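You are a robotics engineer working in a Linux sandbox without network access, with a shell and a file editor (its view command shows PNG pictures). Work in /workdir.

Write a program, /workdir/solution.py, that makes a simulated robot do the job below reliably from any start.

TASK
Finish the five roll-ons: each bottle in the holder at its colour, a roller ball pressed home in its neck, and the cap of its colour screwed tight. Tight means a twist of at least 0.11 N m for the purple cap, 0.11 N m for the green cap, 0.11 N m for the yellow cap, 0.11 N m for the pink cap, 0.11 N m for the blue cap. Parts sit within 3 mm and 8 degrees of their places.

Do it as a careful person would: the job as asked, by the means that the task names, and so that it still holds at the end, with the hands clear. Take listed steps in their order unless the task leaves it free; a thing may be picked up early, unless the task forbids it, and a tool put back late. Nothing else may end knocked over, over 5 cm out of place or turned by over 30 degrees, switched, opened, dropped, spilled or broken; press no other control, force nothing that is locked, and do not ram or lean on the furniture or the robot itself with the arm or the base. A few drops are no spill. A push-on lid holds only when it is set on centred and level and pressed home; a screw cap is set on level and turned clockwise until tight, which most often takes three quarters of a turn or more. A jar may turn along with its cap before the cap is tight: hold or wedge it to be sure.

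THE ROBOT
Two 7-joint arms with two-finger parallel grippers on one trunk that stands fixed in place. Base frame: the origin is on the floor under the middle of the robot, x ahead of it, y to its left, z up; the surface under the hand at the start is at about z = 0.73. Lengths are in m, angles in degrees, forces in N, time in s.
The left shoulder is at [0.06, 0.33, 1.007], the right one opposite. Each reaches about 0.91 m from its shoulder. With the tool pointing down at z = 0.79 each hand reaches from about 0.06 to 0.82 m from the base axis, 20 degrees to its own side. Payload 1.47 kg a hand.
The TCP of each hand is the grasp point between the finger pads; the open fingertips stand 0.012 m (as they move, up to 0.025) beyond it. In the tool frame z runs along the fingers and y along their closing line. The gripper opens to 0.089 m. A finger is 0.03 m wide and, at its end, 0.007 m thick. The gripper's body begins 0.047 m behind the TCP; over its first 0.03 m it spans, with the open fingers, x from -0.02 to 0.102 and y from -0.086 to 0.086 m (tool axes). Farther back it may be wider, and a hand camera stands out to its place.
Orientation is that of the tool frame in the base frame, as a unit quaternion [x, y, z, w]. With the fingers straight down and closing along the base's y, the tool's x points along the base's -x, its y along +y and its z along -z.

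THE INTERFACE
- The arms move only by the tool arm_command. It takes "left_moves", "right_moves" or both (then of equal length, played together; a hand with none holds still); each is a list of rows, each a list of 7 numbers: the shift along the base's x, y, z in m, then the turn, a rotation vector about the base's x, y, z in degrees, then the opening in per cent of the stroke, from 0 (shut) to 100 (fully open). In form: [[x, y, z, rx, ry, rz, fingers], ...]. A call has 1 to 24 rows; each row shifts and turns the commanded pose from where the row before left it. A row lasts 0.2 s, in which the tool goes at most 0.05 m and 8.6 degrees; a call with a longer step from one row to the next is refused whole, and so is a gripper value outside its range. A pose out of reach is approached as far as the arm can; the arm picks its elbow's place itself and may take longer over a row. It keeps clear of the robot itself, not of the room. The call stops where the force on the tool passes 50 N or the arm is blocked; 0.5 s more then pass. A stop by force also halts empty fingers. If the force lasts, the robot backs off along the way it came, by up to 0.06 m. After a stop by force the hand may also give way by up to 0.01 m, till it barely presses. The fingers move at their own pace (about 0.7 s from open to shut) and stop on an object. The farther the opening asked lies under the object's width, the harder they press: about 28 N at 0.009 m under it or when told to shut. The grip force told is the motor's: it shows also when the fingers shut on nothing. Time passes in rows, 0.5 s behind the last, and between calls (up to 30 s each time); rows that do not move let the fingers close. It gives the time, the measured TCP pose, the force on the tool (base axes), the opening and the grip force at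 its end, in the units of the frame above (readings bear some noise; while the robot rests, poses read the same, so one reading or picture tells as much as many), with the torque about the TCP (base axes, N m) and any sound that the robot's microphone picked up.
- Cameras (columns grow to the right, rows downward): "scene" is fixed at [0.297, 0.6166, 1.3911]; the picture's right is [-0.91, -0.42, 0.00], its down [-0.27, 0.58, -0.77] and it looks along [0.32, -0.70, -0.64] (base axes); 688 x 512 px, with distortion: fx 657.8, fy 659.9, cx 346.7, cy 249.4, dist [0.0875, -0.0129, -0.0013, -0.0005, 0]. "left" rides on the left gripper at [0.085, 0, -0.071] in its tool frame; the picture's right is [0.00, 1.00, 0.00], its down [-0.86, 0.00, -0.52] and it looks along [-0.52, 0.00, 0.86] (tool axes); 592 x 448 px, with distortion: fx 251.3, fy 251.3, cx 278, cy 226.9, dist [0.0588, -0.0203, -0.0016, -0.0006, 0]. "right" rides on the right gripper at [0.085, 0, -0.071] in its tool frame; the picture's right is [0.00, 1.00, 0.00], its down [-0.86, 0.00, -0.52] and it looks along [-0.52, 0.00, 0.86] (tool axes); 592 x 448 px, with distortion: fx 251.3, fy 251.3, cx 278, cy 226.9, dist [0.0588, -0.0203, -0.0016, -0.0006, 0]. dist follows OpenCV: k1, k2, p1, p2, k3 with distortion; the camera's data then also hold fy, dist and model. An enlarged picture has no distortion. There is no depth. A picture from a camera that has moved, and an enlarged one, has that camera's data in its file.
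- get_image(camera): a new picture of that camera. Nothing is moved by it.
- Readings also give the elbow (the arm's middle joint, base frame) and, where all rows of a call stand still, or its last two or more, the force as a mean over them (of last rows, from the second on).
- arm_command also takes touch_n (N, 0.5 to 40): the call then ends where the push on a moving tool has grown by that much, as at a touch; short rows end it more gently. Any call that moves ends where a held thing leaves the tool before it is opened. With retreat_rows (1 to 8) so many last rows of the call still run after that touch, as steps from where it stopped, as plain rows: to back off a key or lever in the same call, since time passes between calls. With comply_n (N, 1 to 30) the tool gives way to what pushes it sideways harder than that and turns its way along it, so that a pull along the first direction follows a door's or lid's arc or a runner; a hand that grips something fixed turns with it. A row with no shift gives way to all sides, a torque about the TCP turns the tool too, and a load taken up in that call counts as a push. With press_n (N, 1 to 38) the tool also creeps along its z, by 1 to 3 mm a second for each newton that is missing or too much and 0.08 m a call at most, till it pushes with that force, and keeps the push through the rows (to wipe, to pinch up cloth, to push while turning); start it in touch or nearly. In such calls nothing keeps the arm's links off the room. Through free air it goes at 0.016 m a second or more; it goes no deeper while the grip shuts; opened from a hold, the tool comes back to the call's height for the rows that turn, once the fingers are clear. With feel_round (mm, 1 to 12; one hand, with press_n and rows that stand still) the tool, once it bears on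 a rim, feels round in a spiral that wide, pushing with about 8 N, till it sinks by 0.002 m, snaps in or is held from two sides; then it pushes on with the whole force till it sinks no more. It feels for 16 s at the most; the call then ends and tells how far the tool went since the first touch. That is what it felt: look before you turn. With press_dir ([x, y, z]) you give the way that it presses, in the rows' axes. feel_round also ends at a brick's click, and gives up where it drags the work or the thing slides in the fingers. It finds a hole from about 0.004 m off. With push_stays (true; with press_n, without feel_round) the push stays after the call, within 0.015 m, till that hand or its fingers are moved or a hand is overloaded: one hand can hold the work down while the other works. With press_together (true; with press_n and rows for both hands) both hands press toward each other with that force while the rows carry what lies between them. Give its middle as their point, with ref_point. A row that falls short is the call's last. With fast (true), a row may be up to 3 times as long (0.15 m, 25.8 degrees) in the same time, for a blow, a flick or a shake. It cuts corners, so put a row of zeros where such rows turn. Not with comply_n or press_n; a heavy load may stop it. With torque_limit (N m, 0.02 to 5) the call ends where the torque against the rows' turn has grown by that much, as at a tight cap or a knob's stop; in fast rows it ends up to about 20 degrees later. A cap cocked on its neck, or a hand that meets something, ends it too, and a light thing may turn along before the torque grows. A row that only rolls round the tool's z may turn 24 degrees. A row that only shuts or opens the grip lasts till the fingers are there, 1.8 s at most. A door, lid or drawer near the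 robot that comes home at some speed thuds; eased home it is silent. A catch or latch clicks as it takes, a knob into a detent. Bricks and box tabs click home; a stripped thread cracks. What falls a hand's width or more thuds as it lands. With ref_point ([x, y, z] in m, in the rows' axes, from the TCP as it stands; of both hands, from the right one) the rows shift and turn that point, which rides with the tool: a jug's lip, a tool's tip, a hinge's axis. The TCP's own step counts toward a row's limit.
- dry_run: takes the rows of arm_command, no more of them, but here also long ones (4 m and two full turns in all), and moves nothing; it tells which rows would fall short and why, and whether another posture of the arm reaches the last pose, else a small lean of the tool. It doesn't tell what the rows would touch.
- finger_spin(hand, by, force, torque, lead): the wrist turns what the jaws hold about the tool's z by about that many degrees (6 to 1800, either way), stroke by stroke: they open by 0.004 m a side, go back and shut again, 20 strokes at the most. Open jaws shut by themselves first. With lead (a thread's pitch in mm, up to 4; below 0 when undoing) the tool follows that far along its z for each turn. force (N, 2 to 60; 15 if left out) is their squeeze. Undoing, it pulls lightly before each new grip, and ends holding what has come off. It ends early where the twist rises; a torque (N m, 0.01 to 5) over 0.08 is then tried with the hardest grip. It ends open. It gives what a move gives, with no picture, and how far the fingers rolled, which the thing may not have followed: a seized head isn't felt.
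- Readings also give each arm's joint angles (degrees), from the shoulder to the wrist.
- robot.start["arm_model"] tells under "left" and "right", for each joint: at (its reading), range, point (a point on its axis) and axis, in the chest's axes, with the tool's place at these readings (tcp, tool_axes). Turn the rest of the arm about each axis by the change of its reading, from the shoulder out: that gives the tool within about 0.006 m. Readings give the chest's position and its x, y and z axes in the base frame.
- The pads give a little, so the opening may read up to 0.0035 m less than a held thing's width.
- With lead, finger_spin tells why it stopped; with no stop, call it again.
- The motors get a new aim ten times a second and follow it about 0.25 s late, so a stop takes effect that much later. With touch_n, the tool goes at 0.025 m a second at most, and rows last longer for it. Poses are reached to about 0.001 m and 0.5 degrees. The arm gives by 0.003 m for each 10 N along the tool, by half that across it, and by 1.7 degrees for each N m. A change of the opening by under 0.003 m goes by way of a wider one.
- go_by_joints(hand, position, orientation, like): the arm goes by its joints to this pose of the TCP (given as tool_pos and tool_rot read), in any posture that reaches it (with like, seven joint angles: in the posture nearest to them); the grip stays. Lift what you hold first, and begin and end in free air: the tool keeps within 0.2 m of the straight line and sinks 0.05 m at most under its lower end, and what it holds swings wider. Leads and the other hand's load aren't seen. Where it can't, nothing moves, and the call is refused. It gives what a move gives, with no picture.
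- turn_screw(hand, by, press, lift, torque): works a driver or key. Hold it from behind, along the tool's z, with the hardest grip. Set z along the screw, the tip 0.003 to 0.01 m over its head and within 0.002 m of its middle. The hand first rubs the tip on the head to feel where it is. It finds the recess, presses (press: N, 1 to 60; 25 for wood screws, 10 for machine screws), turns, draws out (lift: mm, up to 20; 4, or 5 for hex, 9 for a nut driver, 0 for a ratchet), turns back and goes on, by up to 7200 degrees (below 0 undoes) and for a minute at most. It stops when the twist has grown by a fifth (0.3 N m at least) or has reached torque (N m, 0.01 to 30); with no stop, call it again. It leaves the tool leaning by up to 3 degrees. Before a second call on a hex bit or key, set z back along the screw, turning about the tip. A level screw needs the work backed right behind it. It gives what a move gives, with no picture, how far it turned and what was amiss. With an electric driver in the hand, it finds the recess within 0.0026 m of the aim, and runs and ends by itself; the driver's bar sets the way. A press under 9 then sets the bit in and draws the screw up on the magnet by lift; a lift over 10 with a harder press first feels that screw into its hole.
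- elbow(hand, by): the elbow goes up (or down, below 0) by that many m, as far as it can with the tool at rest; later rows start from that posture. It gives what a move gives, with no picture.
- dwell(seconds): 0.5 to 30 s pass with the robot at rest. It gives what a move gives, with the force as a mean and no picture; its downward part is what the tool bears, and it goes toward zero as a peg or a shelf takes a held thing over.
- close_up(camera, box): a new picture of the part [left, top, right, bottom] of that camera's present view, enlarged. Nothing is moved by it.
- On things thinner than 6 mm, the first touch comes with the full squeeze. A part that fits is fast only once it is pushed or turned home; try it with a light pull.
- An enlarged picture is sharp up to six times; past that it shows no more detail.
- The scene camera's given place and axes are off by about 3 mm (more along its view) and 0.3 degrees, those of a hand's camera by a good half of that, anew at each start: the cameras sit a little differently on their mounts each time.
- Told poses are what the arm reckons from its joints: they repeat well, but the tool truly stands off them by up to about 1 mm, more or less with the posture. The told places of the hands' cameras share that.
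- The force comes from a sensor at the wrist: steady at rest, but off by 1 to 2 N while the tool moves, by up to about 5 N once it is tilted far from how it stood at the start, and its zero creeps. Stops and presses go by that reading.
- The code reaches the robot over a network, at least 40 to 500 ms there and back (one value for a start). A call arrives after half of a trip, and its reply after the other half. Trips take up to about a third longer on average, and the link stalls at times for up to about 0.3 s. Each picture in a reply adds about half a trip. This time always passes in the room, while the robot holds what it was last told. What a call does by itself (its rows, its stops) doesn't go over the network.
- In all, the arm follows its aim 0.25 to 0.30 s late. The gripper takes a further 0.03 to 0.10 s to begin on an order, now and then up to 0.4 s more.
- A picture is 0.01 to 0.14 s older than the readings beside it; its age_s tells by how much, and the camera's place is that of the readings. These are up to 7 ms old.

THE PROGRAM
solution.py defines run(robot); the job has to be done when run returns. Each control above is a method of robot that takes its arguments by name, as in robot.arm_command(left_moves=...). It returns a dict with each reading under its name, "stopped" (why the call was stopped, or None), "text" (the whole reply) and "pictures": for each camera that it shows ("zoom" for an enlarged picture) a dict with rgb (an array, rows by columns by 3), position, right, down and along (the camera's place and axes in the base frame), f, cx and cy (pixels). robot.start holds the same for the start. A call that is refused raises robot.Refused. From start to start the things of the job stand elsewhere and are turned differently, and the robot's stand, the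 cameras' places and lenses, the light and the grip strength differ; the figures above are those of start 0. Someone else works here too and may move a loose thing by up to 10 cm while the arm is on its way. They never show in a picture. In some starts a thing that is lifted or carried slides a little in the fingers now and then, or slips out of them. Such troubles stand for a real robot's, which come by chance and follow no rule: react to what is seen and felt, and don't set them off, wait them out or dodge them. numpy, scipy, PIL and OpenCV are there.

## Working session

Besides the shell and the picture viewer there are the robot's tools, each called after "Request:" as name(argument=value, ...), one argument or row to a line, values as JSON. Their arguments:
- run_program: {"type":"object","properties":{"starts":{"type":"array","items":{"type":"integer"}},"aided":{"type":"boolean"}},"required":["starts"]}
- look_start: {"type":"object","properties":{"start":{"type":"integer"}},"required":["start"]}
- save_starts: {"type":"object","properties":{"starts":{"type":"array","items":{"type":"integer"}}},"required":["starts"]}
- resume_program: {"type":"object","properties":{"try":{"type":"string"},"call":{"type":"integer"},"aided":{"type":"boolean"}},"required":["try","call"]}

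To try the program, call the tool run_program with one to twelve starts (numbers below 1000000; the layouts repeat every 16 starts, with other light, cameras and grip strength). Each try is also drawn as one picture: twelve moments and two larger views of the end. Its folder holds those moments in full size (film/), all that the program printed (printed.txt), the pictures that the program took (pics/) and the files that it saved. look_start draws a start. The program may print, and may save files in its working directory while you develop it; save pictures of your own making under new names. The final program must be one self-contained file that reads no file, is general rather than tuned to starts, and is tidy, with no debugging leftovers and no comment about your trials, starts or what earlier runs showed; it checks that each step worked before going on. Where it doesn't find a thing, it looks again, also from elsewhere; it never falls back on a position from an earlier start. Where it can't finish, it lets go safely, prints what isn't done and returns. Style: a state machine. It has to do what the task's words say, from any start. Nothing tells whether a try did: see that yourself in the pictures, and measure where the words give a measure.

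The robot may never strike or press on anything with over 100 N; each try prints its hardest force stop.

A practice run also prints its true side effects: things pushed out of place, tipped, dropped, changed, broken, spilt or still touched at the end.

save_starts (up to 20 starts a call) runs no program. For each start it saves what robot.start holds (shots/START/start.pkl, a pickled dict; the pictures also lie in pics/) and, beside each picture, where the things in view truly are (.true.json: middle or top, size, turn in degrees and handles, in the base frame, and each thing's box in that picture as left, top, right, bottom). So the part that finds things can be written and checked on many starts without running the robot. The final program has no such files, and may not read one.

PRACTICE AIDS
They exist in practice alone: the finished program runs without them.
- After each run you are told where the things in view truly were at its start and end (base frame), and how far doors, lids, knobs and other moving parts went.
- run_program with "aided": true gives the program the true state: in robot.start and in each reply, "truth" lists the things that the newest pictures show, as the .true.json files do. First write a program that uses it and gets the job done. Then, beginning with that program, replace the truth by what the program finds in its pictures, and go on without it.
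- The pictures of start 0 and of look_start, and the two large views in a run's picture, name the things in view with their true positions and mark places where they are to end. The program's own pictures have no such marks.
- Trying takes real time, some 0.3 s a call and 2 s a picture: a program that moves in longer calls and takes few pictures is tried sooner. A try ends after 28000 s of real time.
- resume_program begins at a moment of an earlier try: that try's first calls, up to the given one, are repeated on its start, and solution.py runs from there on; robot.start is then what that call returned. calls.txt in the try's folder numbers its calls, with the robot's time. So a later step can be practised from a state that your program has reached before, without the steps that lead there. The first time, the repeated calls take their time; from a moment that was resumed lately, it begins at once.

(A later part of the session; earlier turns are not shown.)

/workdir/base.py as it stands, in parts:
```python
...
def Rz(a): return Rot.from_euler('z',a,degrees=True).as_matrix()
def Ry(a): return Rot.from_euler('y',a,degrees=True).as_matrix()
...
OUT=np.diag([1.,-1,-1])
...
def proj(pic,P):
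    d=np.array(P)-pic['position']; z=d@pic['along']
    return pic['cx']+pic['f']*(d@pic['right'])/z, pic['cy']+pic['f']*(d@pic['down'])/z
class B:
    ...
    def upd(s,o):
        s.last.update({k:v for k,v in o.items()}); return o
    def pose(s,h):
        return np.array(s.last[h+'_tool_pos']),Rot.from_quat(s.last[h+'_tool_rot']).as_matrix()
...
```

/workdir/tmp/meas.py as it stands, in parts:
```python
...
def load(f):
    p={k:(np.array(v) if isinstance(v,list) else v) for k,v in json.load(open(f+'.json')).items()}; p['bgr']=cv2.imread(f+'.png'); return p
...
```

```bash
cd /workdir; python3 -c "
import pickle,numpy as np
from scipy.spatial.transform import Rotation as Rot
np.set_printoptions(precision=4,suppress=True,linewidth=200)
for s in range(8):
    d=pickle.load(open(f'shots/{s}/start.pkl','rb'))
    for h in ['left','right']:
        p=d['pictures'][h]; R=Rot.from_quat(d[h+'_tool_rot']).as_matrix()
        print(s,h,R.T@(p['position']-d[h+'_tool_pos']),R.T@p['along'],R.T@p['right'],p['f'],p['fy'],p['cx'],p['cy'],p['dist'],p['rgb'].shape, p['rgb'][:200].mean((0,1)))
"
cat base.py > solution.py; cat >> solution.py <<'EOF'
SH={'left':np.array([0.06,0.33]),'right':np.array([0.06,-0.33])}
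def TR(y,t): return Rz(y)@Ry(-t)@OUT
def run(robot):
    b=B(robot); b.yt={'left':(-180,0),'right':(180,0)}
    try: go(b,robot)
    finally: pickle.dump(b.log,open('log.pkl','wb'))
def goto(b,h,p,yaw,tilt,g=None):
    p0,R0=b.cmd[h]; y0,t0=b.yt[h]; p=np.array(p,float)
    if g is not None: b.g[h]=g
    n=int(max(1,np.ceil(np.linalg.norm(p-p0)/0.045),np.ceil(np.hypot(yaw-y0,tilt-t0)/8.2)))
    rows=[]
    for k in range(1,n+1):
        R=TR(y0+(yaw-y0)*k/n,t0+(tilt-t0)*k/n)
        rows.append([*map(float,(p-p0)/n),*map(float,np.degrees(Rot.from_matrix(R@R0.T).as_rotvec())),float(min(100,b.g[h]))]); R0=R
    while rows:
        o=b.upd(b.r.arm_command(**{h+'_moves':rows[:24]})); rows=rows[24:]
    b.cmd[h]=(p,R0); b.yt[h]=(yaw,tilt)
    print(h,np.round(p,3),yaw,tilt,np.round((b.pose(h)[0]-p)*1000,1),o['stopped'],o[h+'_joint angles'],o['t'])
def pic(b,h,tag,box=None):
    o=b.r.get_image(camera=h) if box is None else b.r.close_up(camera=h,box=box)
    b.log.append(dict(tag=tag,hand=h,pose=b.pose(h),w=b.last[h+'_grip_width'],pic=o['pictures'][h if box is None else 'zoom'],truth=o.get('truth'),keys=list(o)))
def look(b,h,tag,P,half):
    p,R=b.pose(h); c=dict(position=p+R@[0.085,0,-0.071],right=R[:,1],down=R@[-0.856,0,-0.517],along=R@[-0.517,0,0.856],f=251.3,cx=278,cy=227)
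    u,v=proj(c,P); pic(b,h,tag,[int(max(0,u-half*1.32)),int(max(0,v-half)),int(u+half*1.32),int(v+half)])
def go(b,robot):
    T=robot.start['truth']
    H=[t for t in T if 'holder' in t['name']][0]['centre']
    goto(b,'right',[0.3,-0.45,1.0],0,0)
    for h,o,s in [('left','right',1),('right','left',-1)]:
        goto(b,h,[0.45,s*0.34,1.0],0,10)
        pic(b,h,'fingers',[140,215,440,400])
        for x,y in [(0.45,0.34),(0.68,0.34),(0.68,0.11),(0.45,0.11)]:
            goto(b,h,[x,s*y,1.0],0,10,g=0); pic(b,h,'survey')
        b.g[h]=100
        if b.r.start['t']==0 and CAL:
            for yaw in [-130,-40,50,120] if h=='left' else [130,40,-50,-120]:
                goto(b,h,[H[0],H[1]+s*0.02,0.89],yaw-s*25,0); pic(b,h,'cal',[120,60,460,320])
            pic(b,h,'fingers',[140,215,440,400])
        mine=[t for t in T if t['centre'][1]*s>H[1]*s and any(k in t['name'] for k in ('cap','ball',' bottle'))]
        ball=[t for t in mine if 'ball' in t['name']]; oth=[t for t in mine if 'ball' not in t['name']]
        for t in sorted(ball,key=lambda t:-t['tilt'])[:2]+oth[::2]:
            c=np.array(t['centre']); d=c[:2]-SH[h]; az=np.degrees(np.arctan2(d[1],d[0])); r=np.hypot(*d)
            tilt=float(np.clip((r-0.66)*220,0,35)); R=TR(az,tilt)
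            goto(b,h,np.array([c[0],c[1],0.85])-0.025*R[:,2],az,tilt,g=60)
            pic(b,h,'hover'); look(b,h,'near '+t['name'],c,40 if 'ball' in t['name'] else 65)
        goto(b,h,[0.3,s*0.45,1.0],0,0)
CAL=True
EOF
```

```text
0 left [ 0.0853 -0.0011 -0.0705] [-0.5166 -0.0011  0.8562] [-0.0003  1.      0.0012] 251.3 251.3 278.0 226.9 [ 0.0588 -0.0203 -0.0016 -0.0006  0.    ] (448, 592, 3) [124.2825 112.6284  90.45  ]
0 right [ 0.085   0.     -0.0695] [-0.5171 -0.0023  0.856 ] [-0.0009  1.      0.0021] 251.3 251.3 278.0 226.9 [ 0.0588 -0.0203 -0.0016 -0.0006  0.    ] (448, 592, 3) [118.1748 107.0285  85.7925]
1 left [ 0.0847 -0.0006 -0.0707] [-0.5157 -0.0005  0.8567] [-0.0011  1.     -0.0002] 251.3 251.3 278.0 226.9 [ 0.0588 -0.0203 -0.0016 -0.0006  0.    ] (448, 592, 3) [107.1348  91.2501  68.927 ]
1 right [ 0.085   0.0002 -0.0702] [-0.516  -0.0005  0.8565] [-0.0004  1.      0.0004] 251.3 251.3 278.0 226.9 [ 0.0588 -0.0203 -0.0016 -0.0006  0.    ] (448, 592, 3) [94.3924 80.5343 58.4535]
2 left [ 0.0844 -0.0001 -0.0705] [-0.5177  0.0016  0.8556] [-0.0002  1.     -0.002 ] 251.3 251.3 278.0 226.9 [ 0.0588 -0.0203 -0.0016 -0.0006  0.    ] (448, 592, 3) [114.7203 111.      92.2825]
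2 right [ 0.0857  0.0002 -0.0695] [-0.5194  0.0018  0.8546] [ 0.0003  1.     -0.002 ] 251.3 251.3 278.0 226.9 [ 0.0588 -0.0203 -0.0016 -0.0006  0.    ] (448, 592, 3) [114.6091 109.5027  89.9664]
3 left [ 0.0858 -0.0001 -0.0707] [-0.5171 -0.0001  0.8559] [0.0012 1.     0.0009] 251.3 251.3 278.0 226.9 [ 0.0588 -0.0203 -0.0016 -0.0006  0.    ] (448, 592, 3) [133.7822 119.0645  93.2219]
3 right [ 0.0852 -0.0002 -0.07  ] [-0.5175 -0.0002  0.8557] [-0.0004  1.      0.0002] 251.3 251.3 278.0 226.9 [ 0.0588 -0.0203 -0.0016 -0.0006  0.    ] (448, 592, 3) [127.6551 112.0938  86.8544]
4 left [ 0.0855  0.0006 -0.0708] [-0.5173  0.0005  0.8558] [-0.0003  1.     -0.0008] 251.3 251.3 278.0 226.9 [ 0.0588 -0.0203 -0.0016 -0.0006  0.    ] (448, 592, 3) [112.7186 105.9304  85.3777]
4 right [ 0.0861 -0.0001 -0.0695] [-0.5164 -0.0003  0.8563] [0.     1.     0.0003] 251.3 251.3 278.0 226.9 [ 0.0588 -0.0203 -0.0016 -0.0006  0.    ] (448, 592, 3) [124.0421 112.392   89.537 ]
5 left [ 0.0858 -0.0002 -0.0705] [-0.5181 -0.0011  0.8553] [-0.0004  1.      0.001 ] 251.3 251.3 278.0 226.9 [ 0.0588 -0.0203 -0.0016 -0.0006  0.    ] (448, 592, 3) [128.575  112.083   90.2643]
5 right [ 0.0849 -0.0003 -0.0698] [-0.5177 -0.0003  0.8555] [0.0007 1.     0.0008] 251.3 251.3 278.0 226.9 [ 0.0588 -0.0203 -0.0016 -0.0006  0.    ] (448, 592, 3) [133.9723 119.4219  99.1498]
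6 left [ 0.0853 -0.0007 -0.0707] [-0.5184  0.0005  0.8551] [-0.0007  1.     -0.0011] 251.3 251.3 278.0 226.9 [ 0.0588 -0.0203 -0.0016 -0.0006  0.    ] (448, 592, 3) [156.3314 139.9299 112.9645]
6 right [ 0.0846 -0.0001 -0.07  ] [-0.518   0.0013  0.8554] [-0.0006  1.     -0.0019] 251.3 251.3 278.0 226.9 [ 0.0588 -0.0203 -0.0016 -0.0006  0.    ] (448, 592, 3) [106.5939  98.839   83.7466]
7 left [ 0.0855  0.0009 -0.0706] [-0.5157  0.0013  0.8568] [ 0.0008  1.     -0.001 ] 251.3 251.3 278.0 226.9 [ 0.0588 -0.0203 -0.0016 -0.0006  0.    ] (448, 592, 3) [124.6318 109.3004  89.7008]
7 right [ 0.0855 -0.0002 -0.0699] [-0.5151  0.0013  0.8571] [ 0.0009  1.     -0.001 ] 251.3 251.3 278.0 226.9 [ 0.0588 -0.0203 -0.0016 -0.0006  0.    ] (448, 592, 3) [97.3633 92.412  77.165 ]
```

Request:
run_program(
  starts=[0,1,4,6,10,11],
  aided=true,
)

```text
start 0: the program ran to its end; ended at 102 s after 71 calls; force stops 0; side effects: none; picture: runs/008_start0/film.png
truly, at the start (base frame, m): bottle holder middle [0.626, 0.008, 0.746], turned -84.0 degrees; purple bottle middle [0.512, 0.257, 0.766], turned 12.0 degrees; green bottle middle [0.76, 0.149, 0.766], turned -21.0 degrees; yellow bottle middle [0.611, 0.298, 0.766], turned 4.0 degrees; pink bottle middle [0.381, 0.098, 0.766], turned 137.0 degrees; blue bottle middle [0.721, 0.22, 0.766], turned 87.0 degrees; roller ball middle [0.733, 0.147, 0.738], turned 152.0 degrees; purple cap middle [0.625, -0.272, 0.747], turned 103.0 degrees; roller ball middle [0.791, 0.031, 0.743], turned -69.0 degrees; green cap middle [0.576, -0.205, 0.747], turned 19.0 degrees; roller ball middle [0.796, -0.026, 0.743], turned -120.0 degrees; yellow cap middle [0.537, -0.022, 0.747], turned 162.0 degrees; roller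 ball middle [0.736, -0.067, 0.75], turned 93.0 degrees; pink cap middle [0.648, -0.217, 0.747], turned 123.0 degrees; roller ball middle [0.738, -0.108, 0.75], turned 93.0 degrees; blue cap middle [0.461, -0.255, 0.747], turned 59.0 degrees
truly, at the end (base frame, m): bottle holder middle [0.626, 0.008, 0.746], turned -84.0 degrees; purple bottle middle [0.512, 0.257, 0.766], turned 12.0 degrees; green bottle middle [0.76, 0.149, 0.766], turned -21.0 degrees; yellow bottle middle [0.611, 0.298, 0.766], turned 4.0 degrees; blue bottle middle [0.721, 0.22, 0.766], turned 87.0 degrees; roller ball middle [0.733, 0.147, 0.738], turned 152.0 degrees; purple cap middle [0.625, -0.272, 0.747], turned 103.0 degrees; roller ball middle [0.791, 0.031, 0.743], turned -69.0 degrees; green cap middle [0.576, -0.205, 0.747], turned 19.0 degrees; roller ball middle [0.796, -0.026, 0.743], turned -120.0 degrees; yellow cap middle [0.537, -0.022, 0.747], turned 162.0 degrees; roller ball middle [0.736, -0.067, 0.75], turned 93.0 degrees; pink cap middle [0.648, -0.217, 0.747], turned 123.0 degrees; roller ball middle [0.738, -0.108, 0.75], turned 93.0 degrees; blue cap middle [0.461, -0.255, 0.747], turned 59.0 degrees; blue peg middle [0.39, -0.678, 0.754], turned 90.0 degrees
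 95 0 [ 0.6 -0.7 -0.8] None [51.0, 43.0, -34.5, 75.1, 24.4, 69.2, 109.9] 35.0
left [0.73  0.148 0.875] -15.211887489295169 8.23608180607324 [ 0.5  0.3 -0.9] None [24.9, 44.6, -14.9, 71.3, 12.4, 57.2, -6.3] 39.4
left [0.78  0.036 0.872] -22.245971626132683 28.55293033500185 [ 0.5  0.3 -1.2] None [29.4, 50.6, -10.9, 69.5, 13.3, 32.5, -7.2] 41.7
left [0.512 0.257 0.875] -9.174302762216424 0.0 [ 1.1  0.7 -1.1] None [32.2, 5.5, -23.4, 127.3, 2.9, 47.8, -2.3] 45.7
left [0.611 0.298 0.875] -3.3237890619362407 0.0 [ 0.3  0.6 -0.7] None [24.3, 22.8, -23.7, 105.1, 10.9, 54.4, -7.7] 48.7
left [0.72  0.22  0.875] -9.448265343853999 2.2198643331352463 [ 0.3  0.6 -0.7] None [21.9, 45.2, -19.8, 69.4, 15.4, 66.0, -7.8] 51.0
left [0.3  0.45 1.  ] 0 0 [0.7 0.3 0.1] None [10.5, -48.6, -27.4, 146.0, -20.6, 79.9, -4.9] 55.6
right [ 0.45 -0.34  1.  ] 0 10 [ 0.6 -0.2 -0.5] None [20.5, -25.5, -19.6, 137.4, -10.2, 57.3, 6.7] 57.4
right [ 0.45 -0.34  1.  ] 0 10 [ 0.1 -0.4 -0.8] None [20.5, -25.7, -19.6, 137.7, -10.2, 57.1, 6.7] 59.4
right [ 0.68 -0.34  1.  ] 0 10 [ 0.6 -0.7  0.6] None [17.3, 22.2, -22.8, 86.9, 10.3, 62.7, -7.3] 62.6
right [ 0.68 -0.11  1.  ] 0 10 [ 0.  -0.7 -0.9] None [34.0, 31.1, -19.3, 73.6, 7.5, 67.3, 15.7] 65.9
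right [ 0.45 -0.11  1.  ] 0 10 [ 0.8 -1.1 -0.1] None [46.3, -12.1, -13.8, 126.4, -9.7, 57.1, 37.2] 68.4
right [ 0.626 -0.012  0.89 ] 155 0 [1.4 0.2 0.2] None [34.4, 40.4, -7.7, 72.4, 5.3, 67.6, -128.4] 73.5
right [ 0.626 -0.012  0.89 ] 65 0 [ 1.4  0.2 -0.5] None [44.4, 42.2, -23.1, 72.4, 16.6, 68.6, -44.5] 76.9
right [ 0.626 -0.012  0.89 ] -25 0 [1.6 0.  0. ] None [53.2, 45.9, -38.1, 71.8, 28.2, 71.3, 40.0] 80.3
right [ 0.626 -0.012  0.89 ] -95 0 [ 1.1  0.3 -0.5] None [59.3, 50.1, -49.5, 71.5, 37.2, 74.2, 106.0] 83.3
right [ 0.784 -0.031  0.872] 22.442753365294347 29.988529304860595 [ 1.9 -0.8  0.1] None [36.4, 53.2, -21.8, 68.2, 27.9, 32.4, -15.0] 88.1
right [ 0.73  -0.069  0.874] 21.258685359959827 14.378877048311105 [ 1.5 -0.2 -0.2] None [37.0, 47.6, -24.5, 70.8, 22.8, 51.5, -11.5] 90.2
right [ 0.625 -0.272  0.875] 5.861159835876616 0.0 [ 2.   0.  -0.8] None [35.0, 28.5, -34.5, 99.9, 19.0, 57.4, -12.7] 93.0
right [ 0.537 -0.022  0.875] 32.85042398045243 0.0 [ 1.7 -1.2 -1.4] None [55.4, 26.5, -26.5, 100.5, 13.9, 56.3, -9.3] 95.8
right [ 0.461 -0.255  0.875] 10.593772528549806 0.0 [ 1.1 -0.8 -1.1] None [48.3, -4.8, -37.6, 137.7, -4.0, 46.2, 2.9] 98.7
right [ 0.3  -0.45  1.  ] 0 0 [ 1.3 -1.6 -0.5] None [22.2, -54.0, -35.2, 145.2, -27.5, 83.7, 2.8] 101.7

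start 1: the program ran to its end; ended at 87 s after 71 calls; force stops 0; side effects: none; picture: runs/008_start1/film.png
truly, at the start (base frame, m): bottle holder middle [0.549, 0.063, 0.746], turned -92.0 degrees; purple bottle middle [0.486, 0.372, 0.766], turned 128.0 degrees; green bottle middle [0.682, 0.226, 0.766], turned 60.0 degrees; yellow bottle middle [0.797, 0.3, 0.766], turned 50.0 degrees; pink bottle middle [0.475, 0.287, 0.766], turned 15.0 degrees; blue bottle middle [0.618, 0.27, 0.766], turned 171.0 degrees; roller ball middle [0.73, 0.177, 0.738], turned 127.0 degrees; purple cap middle [0.676, -0.219, 0.747], turned -91.0 degrees; roller ball middle [0.737, 0.117, 0.743], turned -132.0 degrees; green cap middle [0.663, -0.109, 0.747], turned 15.0 degrees; roller ball middle [0.72, 0.004, 0.743], turned 61.0 degrees; yellow cap middle [0.55, -0.165, 0.747], turned -150.0 degrees; roller ball middle [0.623, -0.016, 0.743], turned -28.0 degrees; pink cap middle [0.602, -0.136, 0.747], turned -9.0 degrees; roller ball middle [0.735, -0.048, 0.743], turned 85.0 degrees; blue cap middle [0.377, -0.188, 0.747], turned -108.0 degrees
truly, at the end (base frame, m): bottle holder middle [0.549, 0.063, 0.746], turned -92.0 degrees; purple bottle middle [0.486, 0.372, 0.766], turned 128.0 degrees; green bottle middle [0.682, 0.226, 0.766], turned 60.0 degrees; yellow bottle middle [0.797, 0.3, 0.766], turned 50.0 degrees; pink bottle middle [0.475, 0.287, 0.766], turned 15.0 degrees; blue bottle middle [0.618, 0.27, 0.766], turned 171.0 degrees; roller ball middle [0.73, 0.177, 0.738], turned 127.0 degrees; purple cap middle [0.676, -0.219, 0.747], turned -91.0 degrees; roller ball middle [0.737, 0.117, 0.743], turned -132.0 degrees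; green cap middle [0.663, -0.109, 0.747], turned 15.0 degrees; roller ball middle [0.72, 0.004, 0.743], turned 61.0 degrees; yellow cap middle [0.55, -0.165, 0.747], turned -150.0 degrees; roller ball middle [0.623, -0.016, 0.743], turned -28.0 degrees; pink cap middle [0.602, -0.136, 0.747], turned -9.0 degrees; roller ball middle [0.735, -0.048, 0.743], turned 85.0 degrees; blue cap middle [0.377, -0.188, 0.747], turned -108.0 degrees
9.1
left [0.549 0.083 0.89 ] 95 0 [-1.3 -0.7 -0.5] None [79.0, 34.7, -62.5, 103.8, 34.6, 63.2, 98.7] 31.8
left [0.727 0.178 0.875] -12.86339100219803 5.994429791576623 [-2.5 -0.4 -0.6] None [33.7, 47.3, -32.8, 71.3, 27.2, 62.5, -13.6] 35.6
left [0.732 0.118 0.875] -17.464792164801583 10.93770588810379 [-2.1  0.8 -0.9] None [37.1, 47.8, -30.8, 71.4, 27.1, 56.6, -13.3] 37.0
left [0.486 0.372 0.875] 5.630682757635258 0.0 [-2.6 -0.3 -0.7] None [49.6, -1.7, -55.2, 134.5, -1.5, 46.3, 1.2] 39.7
left [0.79  0.3   0.874] -2.3309701082290055 17.074272760656694 [-1.4  0.2 -0.9] None [24.9, 50.8, -35.8, 71.0, 35.1, 50.6, -17.5] 42.1
left [0.618 0.27  0.875] -6.137255949261987 0.0 [-2.   0.3 -0.4] None [43.1, 28.8, -43.1, 102.8, 23.2, 57.2, -15.4] 44.1
left [0.3  0.45 1.  ] 0 0 [-1.8 -0.1 -0.3] None [25.4, -56.8, -36.5, 145.5, -29.9, 85.7, 5.5] 46.9
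right [ 0.45 -0.34  1.  ] 0 10 [-1.1 -0.9 -0.5] None [11.5, -24.9, -11.6, 137.8, -6.1, 56.9, 3.5] 49.3
right [ 0.45 -0.34  1.  ] 0 10 [-0.8  0.4 -0.5] None [11.5, -24.8, -11.4, 137.7, -6.1, 56.9, 3.6] 51.7
right [ 0.68 -0.34  1.  ] 0 10 [-0.7  0.1  0. ] None [9.7, 21.1, -13.1, 87.3, 5.7, 62.3, -4.3] 53.8
right [ 0.68 -0.11  1.  ] 0 10 [-0.1 -1.4  0. ] None [27.5, 30.1, -10.0, 73.7, 1.8, 67.2, 18.8] 56.6
right [ 0.45 -0.11  1.  ] 0 10 [-0.2 -0.2  0.1] None [36.5, -11.7, -4.5, 126.3, -7.3, 57.2, 35.6] 59.6
right [0.549 0.043 0.89 ] 155 0 [-0.4  0.8 -0.8] None [34.3, 32.3, 4.0, 85.5, -2.4, 62.4, -116.4] 64.2
right [0.549 0.043 0.89 ] 65 0 [-0.5  1.1 -0.8] None [46.4, 32.7, -11.8, 85.4, 7.3, 62.7, -31.8] 67.2
right [0.549 0.043 0.89 ] -25 0 [-0.6  1.2 -0.8] None [58.1, 34.8, -27.3, 85.5, 17.1, 63.6, 52.3] 70.3
right [0.549 0.043 0.89 ] -95 0 [-0.3  1.4 -1.4] None [66.8, 38.6, -39.9, 84.8, 26.1, 66.0, 117.3] 72.9
right [0.713 0.001 0.874] 26.842174914549616 17.533986616195183 [ 0.2  0.7 -1.2] None [36.0, 46.5, -13.8, 71.5, 13.4, 45.9, -6.8] 77.3
right [ 0.623 -0.016  0.875] 29.14956462304357 0.0 [ 0.6 -0.5 -0.6] None [38.7, 39.9, -13.8, 76.7, 9.5, 64.2, -5.0] 78.9
right [ 0.676 -0.219  0.875] 10.214784586004107 0.0 [ 0.3 -0.3 -0.5] None [26.0, 36.9, -21.4, 83.2, 14.5, 62.4, -8.2] 81.1
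right [ 0.55  -0.165  0.875] 18.61016472782734 0.0 [-0.4  0.  -0.3] None [37.4, 15.7, -20.0, 114.2, 6.7, 51.1, -4.6] 82.9
right [ 0.377 -0.188  0.875] 24.129971045093487 0.0 [-1.   0.3 -0.8] None [42.6, -16.7, -18.5, 149.8, -7.4, 46.2, 6.0] 84.7
right [ 0.3  -0.45  1.  ] 0 0 [-0.7  0.1 -0.7] None [13.8, -50.5, -29.7, 146.2, -22.7, 80.9, -2.5] 87.1

start 4: the program ran to its end; ended at 86 s after 71 calls; force stops 0; side effects: none; picture: runs/008_start4/film.png
truly, at the start (base frame, m): bottle holder middle [0.457, -0.01, 0.746], turned 121.0 degrees; purple bottle middle [0.609, 0.19, 0.766], turned -25.0 degrees; green bottle middle [0.681, 0.155, 0.766], turned 179.0 degrees; yellow bottle middle [0.598, 0.289, 0.766], turned -168.0 degrees; pink bottle middle [0.501, 0.215, 0.766], turned 79.0 degrees; blue bottle middle [0.625, 0.09, 0.766], turned 84.0 degrees; roller ball middle [0.722, 0.079, 0.743], turned 70.0 degrees; purple cap middle [0.681, -0.28, 0.747], turned 61.0 degrees; roller ball middle [0.735, 0.002, 0.743], turned 81.0 degrees; green cap middle [0.583, -0.263, 0.747], turned 131.0 degrees; roller ball middle [0.724, -0.047, 0.743], turned 58.0 degrees; yellow cap middle [0.425, -0.249, 0.747], turned 11.0 degrees; roller ball middle [0.727, -0.132, 0.743], turned 79.0 degrees; pink cap middle [0.73, -0.246, 0.747], turned 176.0 degrees; roller ball middle [0.631, -0.22, 0.743], turned -165.0 degrees; blue cap middle [0.514, -0.254, 0.747], turned -160.0 degrees
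truly, at the end (base frame, m): bottle holder middle [0.457, -0.01, 0.746], turned 121.0 degrees; purple bottle middle [0.609, 0.19, 0.766], turned -25.0 degrees; green bottle middle [0.681, 0.155, 0.766], turned 179.0 degrees; yellow bottle middle [0.598, 0.289, 0.766], turned -168.0 degrees; pink bottle middle [0.501, 0.215, 0.766], turned 79.0 degrees; blue bottle middle [0.625, 0.09, 0.766], turned 84.0 degrees; roller ball middle [0.722, 0.079, 0.743], turned 70.0 degrees; purple cap middle [0.681, -0.28, 0.747], turned 61.0 degrees; roller ball middle [0.735, 0.002, 0.743], turned 81.0 degrees; green cap middle [0.583, -0.263, 0.747], turned 131.0 degrees; roller ball middle [0.724, -0.047, 0.743], turned 58.0 degrees; yellow cap middle [0.425, -0.249, 0.747], turned 11.0 degrees; roller ball middle [0.727, -0.132, 0.743], turned 79.0 degrees; pink cap middle [0.73, -0.246, 0.747], turned 176.0 degrees; roller ball middle [0.631, -0.22, 0.743], turned -165.0 degrees; blue cap middle [0.514, -0.254, 0.747], turned -160.0 degrees
 ] 95 0 [ 1.4 -1.  -0.4] None [105.4, 41.9, -79.5, 111.7, 45.4, 66.9, 102.8] 32.0
left [0.718 0.081 0.875] -20.764427033361017 10.557047994625252 [ 1.4 -0.5  0.6] None [46.0, 52.1, -41.9, 69.0, 37.1, 60.8, -17.3] 36.3
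left [0.727 0.006 0.874] -25.916318584589067 19.90395391994706 [ 1.1  0.3 -0.4] None [50.5, 54.1, -40.6, 69.1, 41.5, 49.9, -19.8] 38.4
left [0.609 0.19  0.875] -14.306041805400062 0.0 [0.2 0.2 0.2] None [56.6, 34.3, -51.4, 99.9, 30.6, 60.9, -20.0] 40.2
left [0.598 0.289 0.875] -4.357983414792535 0.0 [ 0.9 -0.1 -0.1] None [53.6, 31.6, -57.2, 106.7, 31.1, 59.1, -21.2] 41.7
left [0.625 0.09  0.875] -23.014754418789973 0.0 [0.1 0.  0. ] None [55.9, 41.7, -45.2, 85.4, 31.0, 66.1, -17.9] 43.8
left [0.3  0.45 1.  ] 0 0 [ 0.4 -0.1 -0.2] None [35.7, -62.7, -41.1, 144.1, -35.9, 91.1, 12.7] 47.9
right [ 0.45 -0.34  1.  ] 0 10 [ 1.  -0.1  0.7] None [22.7, -25.7, -21.5, 137.0, -11.2, 57.9, 7.5] 49.5
right [ 0.45 -0.34  1.  ] 0 10 [ 0.5 -0.6  0.6] None [22.5, -26.1, -21.3, 137.4, -11.5, 57.5, 7.6] 51.1
right [ 0.68 -0.34  1.  ] 0 10 [-0.6 -1.6  1.4] None [21.0, 22.7, -27.5, 87.1, 12.2, 63.0, -8.6] 53.8
right [ 0.68 -0.11  1.  ] 0 10 [ 0.5 -0.9  0.7] None [35.0, 31.3, -20.8, 73.3, 8.1, 67.7, 15.3] 56.6
right [ 0.45 -0.11  1.  ] 0 10 [ 0.1 -1.3  0.8] None [52.2, -12.5, -19.2, 126.2, -11.4, 57.6, 38.5] 58.6
right [ 0.457 -0.03   0.89 ] 155 0 [ 0.9 -1.3  0.6] None [57.6, 11.0, -21.6, 117.4, 4.9, 52.6, -122.0] 63.2
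right [ 0.457 -0.03   0.89 ] 65 0 [ 1.3 -1.5  0.5] None [65.7, 11.9, -30.3, 117.4, 7.8, 52.7, -33.8] 66.3
right [ 0.457 -0.03   0.89 ] -25 0 [ 1.1 -1.5  0.8] None [75.0, 13.2, -40.2, 117.3, 10.8, 53.0, 54.1] 69.2
right [ 0.457 -0.03   0.89 ] -95 0 [ 1.2 -1.3  0.6] None [84.4, 15.4, -50.4, 117.4, 14.8, 53.3, 121.2] 71.7
right [ 0.719 -0.049  0.874] 23.083936569061994 13.59443944924517 [ 0.6 -1.7  1.5] None [34.8, 46.0, -18.2, 71.1, 16.5, 51.8, -8.6] 75.6
right [ 0.724 -0.133  0.875] 16.533604363706743 7.868942636969969 [ 0.8 -0.5  1.6] None [29.2, 45.3, -19.7, 70.7, 16.3, 58.7, -8.3] 77.7
right [ 0.681 -0.28   0.875] 4.603256696448189 0.0 [-0.1 -1.3  2.1] None [23.6, 36.9, -25.7, 83.9, 17.2, 62.9, -10.2] 79.5
right [ 0.425 -0.249  0.875] 12.51218578344635 0.0 [ 0.2 -0.9  1.6] None [36.8, -11.9, -24.3, 144.7, -6.8, 46.2, 5.1] 81.7
right [ 0.514 -0.254  0.875] 9.503247757860551 0.0 [ 1.3 -0.6  1.4] None [35.5, 5.8, -26.5, 126.7, 3.5, 48.2, -3.2] 83.1
right [ 0.3  -0.45  1.  ] 0 0 [ 0.  -1.1  1.2] None [14.8, -50.8, -30.3, 145.8, -23.3, 81.3, -2.3] 86.3

start 6: the program ran to its end; ended at 94 s after 68 calls; force stops 0; side effects: none; picture: runs/008_start6/film.png
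truly, at the start (base frame, m): bottle holder middle [0.563, 0.023, 0.746], turned 60.0 degrees; purple bottle middle [0.539, 0.307, 0.766], turned 18.0 degrees; green bottle middle [0.781, 0.224, 0.766], turned 64.0 degrees; yellow bottle middle [0.683, 0.352, 0.766], turned -155.0 degrees; pink bottle middle [0.626, 0.284, 0.766], turned 148.0 degrees; blue bottle middle [0.682, 0.249, 0.766], turned 113.0 degrees; roller ball middle [0.827, 0.007, 0.743], turned 115.0 degrees; purple cap middle [0.757, -0.332, 0.747], turned -77.0 degrees; roller ball middle [0.706, -0.088, 0.743], turned -4.0 degrees; green cap middle [0.653, -0.233, 0.747], turned 101.0 degrees; roller ball middle [0.702, 0.038, 0.743], turned -74.0 degrees; yellow cap middle [0.626, -0.163, 0.747], turned -70.0 degrees; roller ball middle [0.724, -0.053, 0.743], turned 177.0 degrees; pink cap middle [0.729, -0.266, 0.747], turned 75.0 degrees; roller ball middle [0.837, -0.094, 0.743], turned 60.0 degrees; blue cap middle [0.532, -0.215, 0.747], turned 72.0 degrees
truly, at the end (base frame, m): bottle holder middle [0.563, 0.023, 0.746], turned 60.0 degrees; purple bottle middle [0.539, 0.307, 0.766], turned 18.0 degrees; green bottle middle [0.781, 0.224, 0.766], turned 64.0 degrees; yellow bottle middle [0.683, 0.352, 0.766], turned -155.0 degrees; pink bottle middle [0.626, 0.284, 0.766], turned 148.0 degrees; blue bottle middle [0.682, 0.249, 0.766], turned 113.0 degrees; roller ball middle [0.827, 0.007, 0.743], turned 115.0 degrees; purple cap middle [0.757, -0.332, 0.747], turned -77.0 degrees; roller ball middle [0.706, -0.088, 0.743], turned -4.0 degrees; green cap middle [0.653, -0.233, 0.747], turned 101.0 degrees; roller ball middle [0.702, 0.038, 0.743], turned -74.0 degrees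; yellow cap middle [0.626, -0.163, 0.747], turned -70.0 degrees; roller ball middle [0.724, -0.053, 0.743], turned 177.0 degrees; pink cap middle [0.729, -0.266, 0.747], turned 75.0 degrees; roller ball middle [0.837, -0.094, 0.743], turned 60.0 degrees; blue cap middle [0.532, -0.215, 0.747], turned 72.0 degrees
4.8, -4.2, 96.9, 2.3, 58.5, -36.9] 28.3
left [0.563 0.043 0.89 ] 25 0 [-1.4 -0.5  0.3] None [46.1, 26.0, -19.4, 96.7, 10.0, 59.0, 48.2] 31.7
left [0.563 0.043 0.89 ] 95 0 [-0.8 -0.2  1.2] None [56.2, 28.2, -31.8, 96.5, 16.8, 60.1, 113.8] 34.7
left [0.698 0.04  0.875] -24.45740133720161 9.962866691744235 [-1.  -0.5  0.1] None [28.4, 43.8, -5.9, 71.9, 5.2, 54.6, -2.9] 39.0
left [0.539 0.307 0.875] -2.7490429028556083 0.0 [-1.4 -0.3  1.4] None [18.3, 8.2, -16.0, 123.2, 3.3, 48.6, -2.6] 41.6
left [0.683 0.352 0.875] 2.0224455646276462 0.0 [-2.1 -0.2  1.1] None [11.7, 35.6, -18.3, 84.1, 11.9, 62.4, -7.2] 44.4
left [0.682 0.249 0.875] -7.419593596569228 0.0 [-1.6 -0.1  1.2] None [18.1, 36.1, -14.4, 82.7, 9.5, 62.7, -5.5] 46.3
left [0.3  0.45 1.  ] 0 0 [-2.   0.1  0.6] None [4.8, -47.6, -23.8, 146.6, -17.4, 78.8, -8.7] 49.6
right [ 0.45 -0.34  1.  ] 0 10 [ 0.3 -0.3  0.4] None [18.2, -25.4, -17.4, 137.5, -9.4, 57.3, 6.4] 52.1
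right [ 0.45 -0.34  1.  ] 0 10 [0.3 1.  0.3] None [18.3, -25.3, -17.3, 137.5, -9.3, 57.2, 6.5] 54.7
right [ 0.68 -0.34  1.  ] 0 10 [ 0.1  1.1 -1. ] None [17.6, 22.3, -22.8, 87.0, 10.0, 62.8, -6.6] 57.0
right [ 0.68 -0.11  1.  ] 0 10 [ 0.3  0.4 -0.3] None [32.1, 31.1, -16.4, 73.0, 5.5, 67.7, 17.2] 59.9
right [ 0.45 -0.11  1.  ] 0 10 [ 0.3  0.2 -0.4] None [43.5, -11.7, -10.9, 126.1, -9.2, 57.4, 37.3] 62.2
right [0.563 0.003 0.89 ] 155 0 [-0.5 -1.1 -0.7] None [39.4, 29.7, -7.4, 89.7, 4.1, 60.9, -124.1] 67.2
right [0.563 0.003 0.89 ] 65 0 [-0.4  0.1 -0.8] None [50.9, 31.5, -22.1, 89.3, 13.0, 61.9, -39.4] 71.1
right [0.563 0.003 0.89 ] -25 0 [-1.  -0.9 -1. ] None [62.2, 34.8, -37.2, 89.3, 22.9, 63.6, 44.6] 74.3
right [0.563 0.003 0.89 ] -95 0 [-0.5 -0.8 -1. ] None [70.2, 39.7, -49.3, 88.4, 32.0, 66.8, 109.5] 77.0
right [0.814 0.001 0.87 ] 23.719446888150152 35.0 [-0.8  0.8 -0.1] None [32.6, 60.3, -16.0, 56.8, 22.4, 30.0, -11.0] 81.4
right [ 0.703 -0.089  0.875] 20.536603150593308 6.564923483656115 [ 0.2 -1.3 -0.4] None [33.3, 44.7, -19.8, 71.6, 16.4, 59.4, -8.5] 83.4
right [ 0.753 -0.332  0.875] -0.1644063766484687 8.140631275601587 [ 0.6 -1.5 -0. ] None [15.7, 46.8, -25.3, 70.0, 21.4, 59.6, -10.7] 86.0
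right [ 0.626 -0.163  0.875] 16.438852936912518 0.0 [-0.3 -0.7  0.5] None [36.2, 29.9, -24.1, 94.5, 13.6, 58.5, -8.7] 88.3
right [ 0.532 -0.215  0.875] 13.692987787228489 0.0 [ 1.3 -0.5  0.4] None [40.1, 10.8, -27.4, 121.0, 6.4, 49.4, -5.0] 90.9
right [ 0.3  -0.45  1.  ] 0 0 [ 0.7 -0.6 -0.1] None [15.8, -51.0, -31.2, 145.7, -23.7, 81.4, -1.4] 93.7

start 10: the program ran to its end; ended at 87 s after 71 calls; force stops 0; side effects: none; picture: runs/008_start10/film.png
truly, at the start (base frame, m): bottle holder middle [0.459, -0.019, 0.746], turned -4.0 degrees; purple bottle middle [0.648, 0.199, 0.766], turned -119.0 degrees; green bottle middle [0.691, 0.148, 0.766], turned 96.0 degrees; yellow bottle middle [0.818, 0.206, 0.766], turned 39.0 degrees; pink bottle middle [0.452, 0.118, 0.766], turned 65.0 degrees; blue bottle middle [0.521, 0.17, 0.766], turned 45.0 degrees; roller ball middle [0.669, 0.109, 0.738], turned 173.0 degrees; purple cap middle [0.553, -0.197, 0.747], turned 93.0 degrees; roller ball middle [0.741, 0.057, 0.743], turned -77.0 degrees; green cap middle [0.482, -0.139, 0.747], turned -100.0 degrees; roller ball middle [0.677, -0.063, 0.75], turned 91.0 degrees; yellow cap middle [0.392, -0.254, 0.747], turned 150.0 degrees; roller ball middle [0.538, -0.117, 0.743], turned -108.0 degrees; pink cap middle [0.668, -0.267, 0.747], turned 105.0 degrees; roller ball middle [0.568, -0.304, 0.743], turned 164.0 degrees; blue cap middle [0.538, -0.244, 0.747], turned -176.0 degrees
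truly, at the end (base frame, m): bottle holder middle [0.459, -0.019, 0.746], turned -4.0 degrees; purple bottle middle [0.648, 0.199, 0.766], turned -119.0 degrees; green bottle middle [0.691, 0.148, 0.766], turned 96.0 degrees; yellow bottle middle [0.818, 0.206, 0.766], turned 39.0 degrees; pink bottle middle [0.452, 0.118, 0.766], turned 65.0 degrees; blue bottle middle [0.521, 0.17, 0.766], turned 45.0 degrees; roller ball middle [0.669, 0.109, 0.738], turned 173.0 degrees; purple cap middle [0.553, -0.197, 0.747], turned 93.0 degrees; roller ball middle [0.741, 0.057, 0.743], turned -77.0 degrees; green cap middle [0.482, -0.139, 0.747], turned -100.0 degrees; roller ball middle [0.677, -0.063, 0.75], turned 91.0 degrees; yellow cap middle [0.392, -0.254, 0.747], turned 150.0 degrees; roller ball middle [0.538, -0.117, 0.743], turned -108.0 degrees; pink cap middle [0.668, -0.267, 0.747], turned 105.0 degrees; roller ball middle [0.568, -0.304, 0.743], turned 164.0 degrees; blue cap middle [0.538, -0.244, 0.747], turned -176.0 degrees
0.0
left [0.459 0.001 0.89 ] 95 0 [-0.5  1.6 -0.6] None [54.0, 13.8, -15.5, 113.6, 4.6, 52.9, 131.3] 32.5
left [0.669 0.109 0.875] -19.94532742971376 0.0 [-0.6  0.3 -0.8] None [21.9, 40.3, -2.9, 74.9, 2.1, 65.1, -1.4] 36.3
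left [0.735 0.06  0.874] -21.84491424603443 16.210148379833907 [-0.6  0.2 -0.4] None [23.1, 45.0, -1.9, 72.1, 2.0, 46.7, -1.3] 37.7
left [0.648 0.199 0.875] -12.559756092626921 0.0 [-0.2  1.  -0.5] None [16.4, 30.5, -5.0, 91.0, 3.1, 58.7, -2.1] 40.2
left [0.808 0.208 0.873] -9.290631601804659 23.776613766520946 [ 0.1  1.3 -0.2] None [13.3, 47.7, -6.3, 71.3, 7.3, 37.4, -4.3] 42.6
left [0.521 0.17  0.875] -19.140434755857445 0.0 [ 0.   0.5 -0.9] None [22.6, 9.9, -3.6, 121.1, 0.8, 49.0, -0.9] 45.6
left [0.3  0.45 1.  ] 0 0 [ 0.4  1.4 -0.2] None [1.1, -45.7, -21.1, 146.5, -15.3, 77.7, -10.6] 49.0
right [ 0.45 -0.34  1.  ] 0 10 [-0.4  0.2 -0.8] None [21.4, -25.9, -20.3, 137.6, -10.7, 57.4, 7.2] 50.9
right [ 0.45 -0.34  1.  ] 0 10 [-0.3  0.4 -0.7] None [21.4, -25.9, -20.2, 137.6, -10.6, 57.3, 7.3] 52.6
right [ 0.68 -0.34  1.  ] 0 10 [-0.4 -0.3 -0.4] None [18.0, 22.1, -23.6, 87.3, 10.5, 62.5, -7.4] 55.3
right [ 0.68 -0.11  1.  ] 0 10 [ 0.1 -1.1 -0.2] None [34.4, 31.1, -19.9, 73.6, 7.7, 67.4, 15.6] 58.0
right [ 0.45 -0.11  1.  ] 0 10 [-0.1  0.1 -1.3] None [47.0, -12.0, -14.3, 126.4, -9.9, 57.1, 37.5] 60.6
right [ 0.459 -0.039  0.89 ] 155 0 [ 0.5  0.  -1.6] None [55.5, 10.4, -20.2, 118.5, 4.4, 51.9, -122.3] 65.3
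right [ 0.459 -0.039  0.89 ] 65 0 [ 0.7 -0.6 -1.7] None [60.1, 10.9, -25.2, 118.3, 6.0, 52.2, -33.4] 68.2
right [ 0.459 -0.039  0.89 ] -25 0 [ 0.1 -0.6 -0.3] None [73.1, 12.1, -38.8, 118.5, 9.5, 52.3, 54.0] 71.9
right [ 0.459 -0.039  0.89 ] -95 0 [ 0.2 -0.5 -0.9] None [81.6, 14.0, -48.0, 118.5, 13.1, 52.7, 121.4] 74.4
right [ 0.676 -0.063  0.875] 23.40002015863704 2.7044799862397673 [ 1.   0.8 -0.5] None [36.2, 45.4, -20.2, 69.2, 15.7, 65.4, -7.9] 78.2
right [ 0.538 -0.117  0.875] 24.018072755659645 0.0 [ 0.5 -0.2 -1. ] None [45.1, 17.1, -22.8, 112.8, 8.7, 51.3, -6.1] 80.0
right [ 0.553 -0.197  0.875] 15.097659038969814 0.0 [ 0.7  0.2 -0.8] None [39.7, 15.5, -26.2, 115.3, 8.8, 51.0, -6.4] 81.2
right [ 0.392 -0.254  0.875] 12.893744044882158 0.0 [ 0.1  0.3 -1.3] None [41.3, -19.4, -28.7, 150.9, -12.4, 46.8, 9.5] 82.9
right [ 0.538 -0.244  0.875] 10.199329498712508 0.0 [ 0.8  0.5 -0.7] None [40.9, 11.3, -31.7, 121.3, 7.6, 49.3, -5.5] 84.6
right [ 0.3  -0.45  1.  ] 0 0 [ 0.2  0.2 -1.3] None [18.1, -52.4, -32.4, 146.1, -25.4, 82.0, 0.4] 87.2

start 11: the program ran to its end; ended at 83 s after 71 calls; force stops 0; side effects: none; picture: runs/008_start11/film.png
truly, at the start (base frame, m): bottle holder middle [0.445, 0.124, 0.746], turned 89.0 degrees; purple bottle middle [0.56, 0.342, 0.766], turned 165.0 degrees; green bottle middle [0.686, 0.347, 0.766], turned 97.0 degrees; yellow bottle middle [0.592, 0.492, 0.766], turned 40.0 degrees; pink bottle middle [0.37, 0.373, 0.766], turned -120.0 degrees; blue bottle middle [0.501, 0.43, 0.766], turned -63.0 degrees; roller ball middle [0.664, 0.297, 0.743], turned -34.0 degrees; purple cap middle [0.52, -0.096, 0.747], turned 51.0 degrees; roller ball middle [0.566, 0.195, 0.75], turned 100.0 degrees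; green cap middle [0.68, 0.004, 0.747], turned 93.0 degrees; roller ball middle [0.574, 0.154, 0.75], turned 100.0 degrees; yellow cap middle [0.602, -0.022, 0.747], turned -173.0 degrees; roller ball middle [0.582, 0.113, 0.75], turned 100.0 degrees; pink cap middle [0.616, -0.071, 0.747], turned -34.0 degrees; roller ball middle [0.593, 0.006, 0.738], turned -129.0 degrees; blue cap middle [0.375, -0.096, 0.747], turned 108.0 degrees
truly, at the end (base frame, m): bottle holder middle [0.445, 0.124, 0.746], turned 89.0 degrees; purple bottle middle [0.56, 0.342, 0.766], turned 165.0 degrees; green bottle middle [0.686, 0.347, 0.766], turned 97.0 degrees; yellow bottle middle [0.592, 0.492, 0.766], turned 40.0 degrees; pink bottle middle [0.37, 0.373, 0.766], turned -120.0 degrees; blue bottle middle [0.501, 0.43, 0.766], turned -63.0 degrees; roller ball middle [0.664, 0.297, 0.743], turned -34.0 degrees; roller ball middle [0.566, 0.195, 0.75], turned 100.0 degrees; green cap middle [0.68, 0.004, 0.747], turned 93.0 degrees; roller ball middle [0.574, 0.154, 0.75], turned 100.0 degrees; yellow cap middle [0.602, -0.022, 0.747], turned -173.0 degrees; roller ball middle [0.582, 0.113, 0.75], turned 100.0 degrees; pink cap middle [0.616, -0.071, 0.747], turned -34.0 degrees; blue cap middle [0.375, -0.096, 0.747], turned 108.0 degrees; blue peg middle [0.34, -0.528, 0.754], turned 90.0 degrees; peg strip middle [0.43, -0.528, 0.74], turned -90.0 degrees
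 [-1.4  0.7  0.6] None [39.8, -2.7, -13.9, 133.4, -0.7, 49.1, 51.4] 27.7
left [0.445 0.144 0.89 ] 95 0 [-1.8  0.4  0.7] None [36.6, -2.6, -10.8, 133.3, -0.4, 49.2, 120.8] 30.3
left [0.664 0.297 0.875] -3.1272893005584836 0.0 [-0.3  1.   0. ] None [11.5, 31.4, -10.6, 89.8, 6.3, 59.6, -4.0] 33.4
left [0.566 0.195 0.875] -14.938464629456634 0.0 [-0.8  1.6  0.4] None [20.6, 15.9, -6.2, 112.7, 1.9, 51.5, -1.7] 35.0
left [0.56  0.342 0.875] 1.3748347805694066 0.0 [-1.   1.5  0.2] None [11.2, 12.1, -13.3, 118.3, 3.6, 49.9, -2.9] 36.6
left [0.592 0.492 0.875] 16.936083861317677 0.0 [-1.1  1.2  0.1] None [-0.4, 22.8, -18.9, 103.9, 8.8, 54.9, -6.3] 38.2
left [0.501 0.43  0.875] 12.776185407118918 0.0 [-0.2  1.3  0.5] None [5.3, 3.9, -18.4, 128.7, 1.5, 47.6, -1.3] 40.3
left [0.3  0.45 1.  ] 0 0 [-0.5  1.2 -0.5] None [-1.0, -45.5, -19.7, 146.8, -14.3, 77.3, -12.2] 42.3
right [ 0.45 -0.34  1.  ] 0 10 [-0.2 -1.8 -0.9] None [-10.8, -24.3, 7.8, 137.7, 4.7, 56.7, -5.6] 44.7
right [ 0.45 -0.34  1.  ] 0 10 [-0.2 -1.4 -0.8] None [-10.8, -24.5, 8.1, 137.9, 4.4, 56.5, -5.2] 46.2
right [ 0.68 -0.34  1.  ] 0 10 [-0.7 -2.2  0.3] None [-9.0, 20.8, 9.7, 87.4, -4.1, 62.1, 1.4] 48.8
right [ 0.68 -0.11  1.  ] 0 10 [-0.4 -1.7 -0.7] None [11.5, 30.4, 13.0, 73.5, -11.4, 67.9, 25.8] 51.5
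right [ 0.45 -0.11  1.  ] 0 10 [ 0.6 -0.8 -0.8] None [13.2, -12.1, 17.3, 126.3, -2.0, 56.8, 31.3] 54.1
right [0.445 0.104 0.89 ] 155 0 [-0.3  0.4 -0.4] None [25.3, 27.8, 28.0, 96.2, -14.9, 59.6, -97.4] 58.6
right [0.445 0.104 0.89 ] 65 0 [ 0.  -0.5 -0.9] None [36.7, 25.7, 13.8, 96.6, -6.7, 58.5, -12.4] 61.5
right [0.445 0.104 0.89 ] -25 0 [-0.1 -0.1 -1.3] None [48.2, 25.2, 0.2, 96.6, 0.1, 58.3, 73.2] 64.4
right [0.445 0.104 0.89 ] -95 0 [-0.7 -0.4 -1.3] None [57.1, 25.5, -10.4, 96.6, 5.4, 58.5, 140.1] 66.9
right [0.593 0.006 0.875] 32.22708515153377 0.0 [-0.3 -0.6 -0.3] None [26.4, 36.3, 7.9, 81.8, -5.5, 62.4, 3.1] 71.0
right [0.58  0.111 0.875] 40.31990128563911 5.420971979336269 [-0.7 -0.9 -0.3] None [33.7, 43.4, 10.1, 71.6, -8.2, 60.1, 4.1] 73.2
right [ 0.52  -0.096  0.875] 26.962242592632432 0.0 [-1.   0.9 -0.7] None [20.5, 14.9, 7.0, 114.3, -2.4, 51.1, 1.7] 75.8
right [ 0.602 -0.022  0.875] 29.60808303834904 0.0 [-1.3 -0.5  0.7] None [23.9, 34.6, 7.5, 84.3, -4.8, 61.5, 2.8] 78.0
right [ 0.375 -0.096  0.875] 36.60707481260751 0.0 [-0.5  1.   0.1] None [24.2, -7.2, 12.6, 141.0, 2.0, 45.9, -1.4] 80.7
right [ 0.3  -0.45  1.  ] 0 0 [-1.   1.4  0. ] None [-3.6, -45.0, -17.4, 146.9, -12.4, 77.1, -13.7] 83.3
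```

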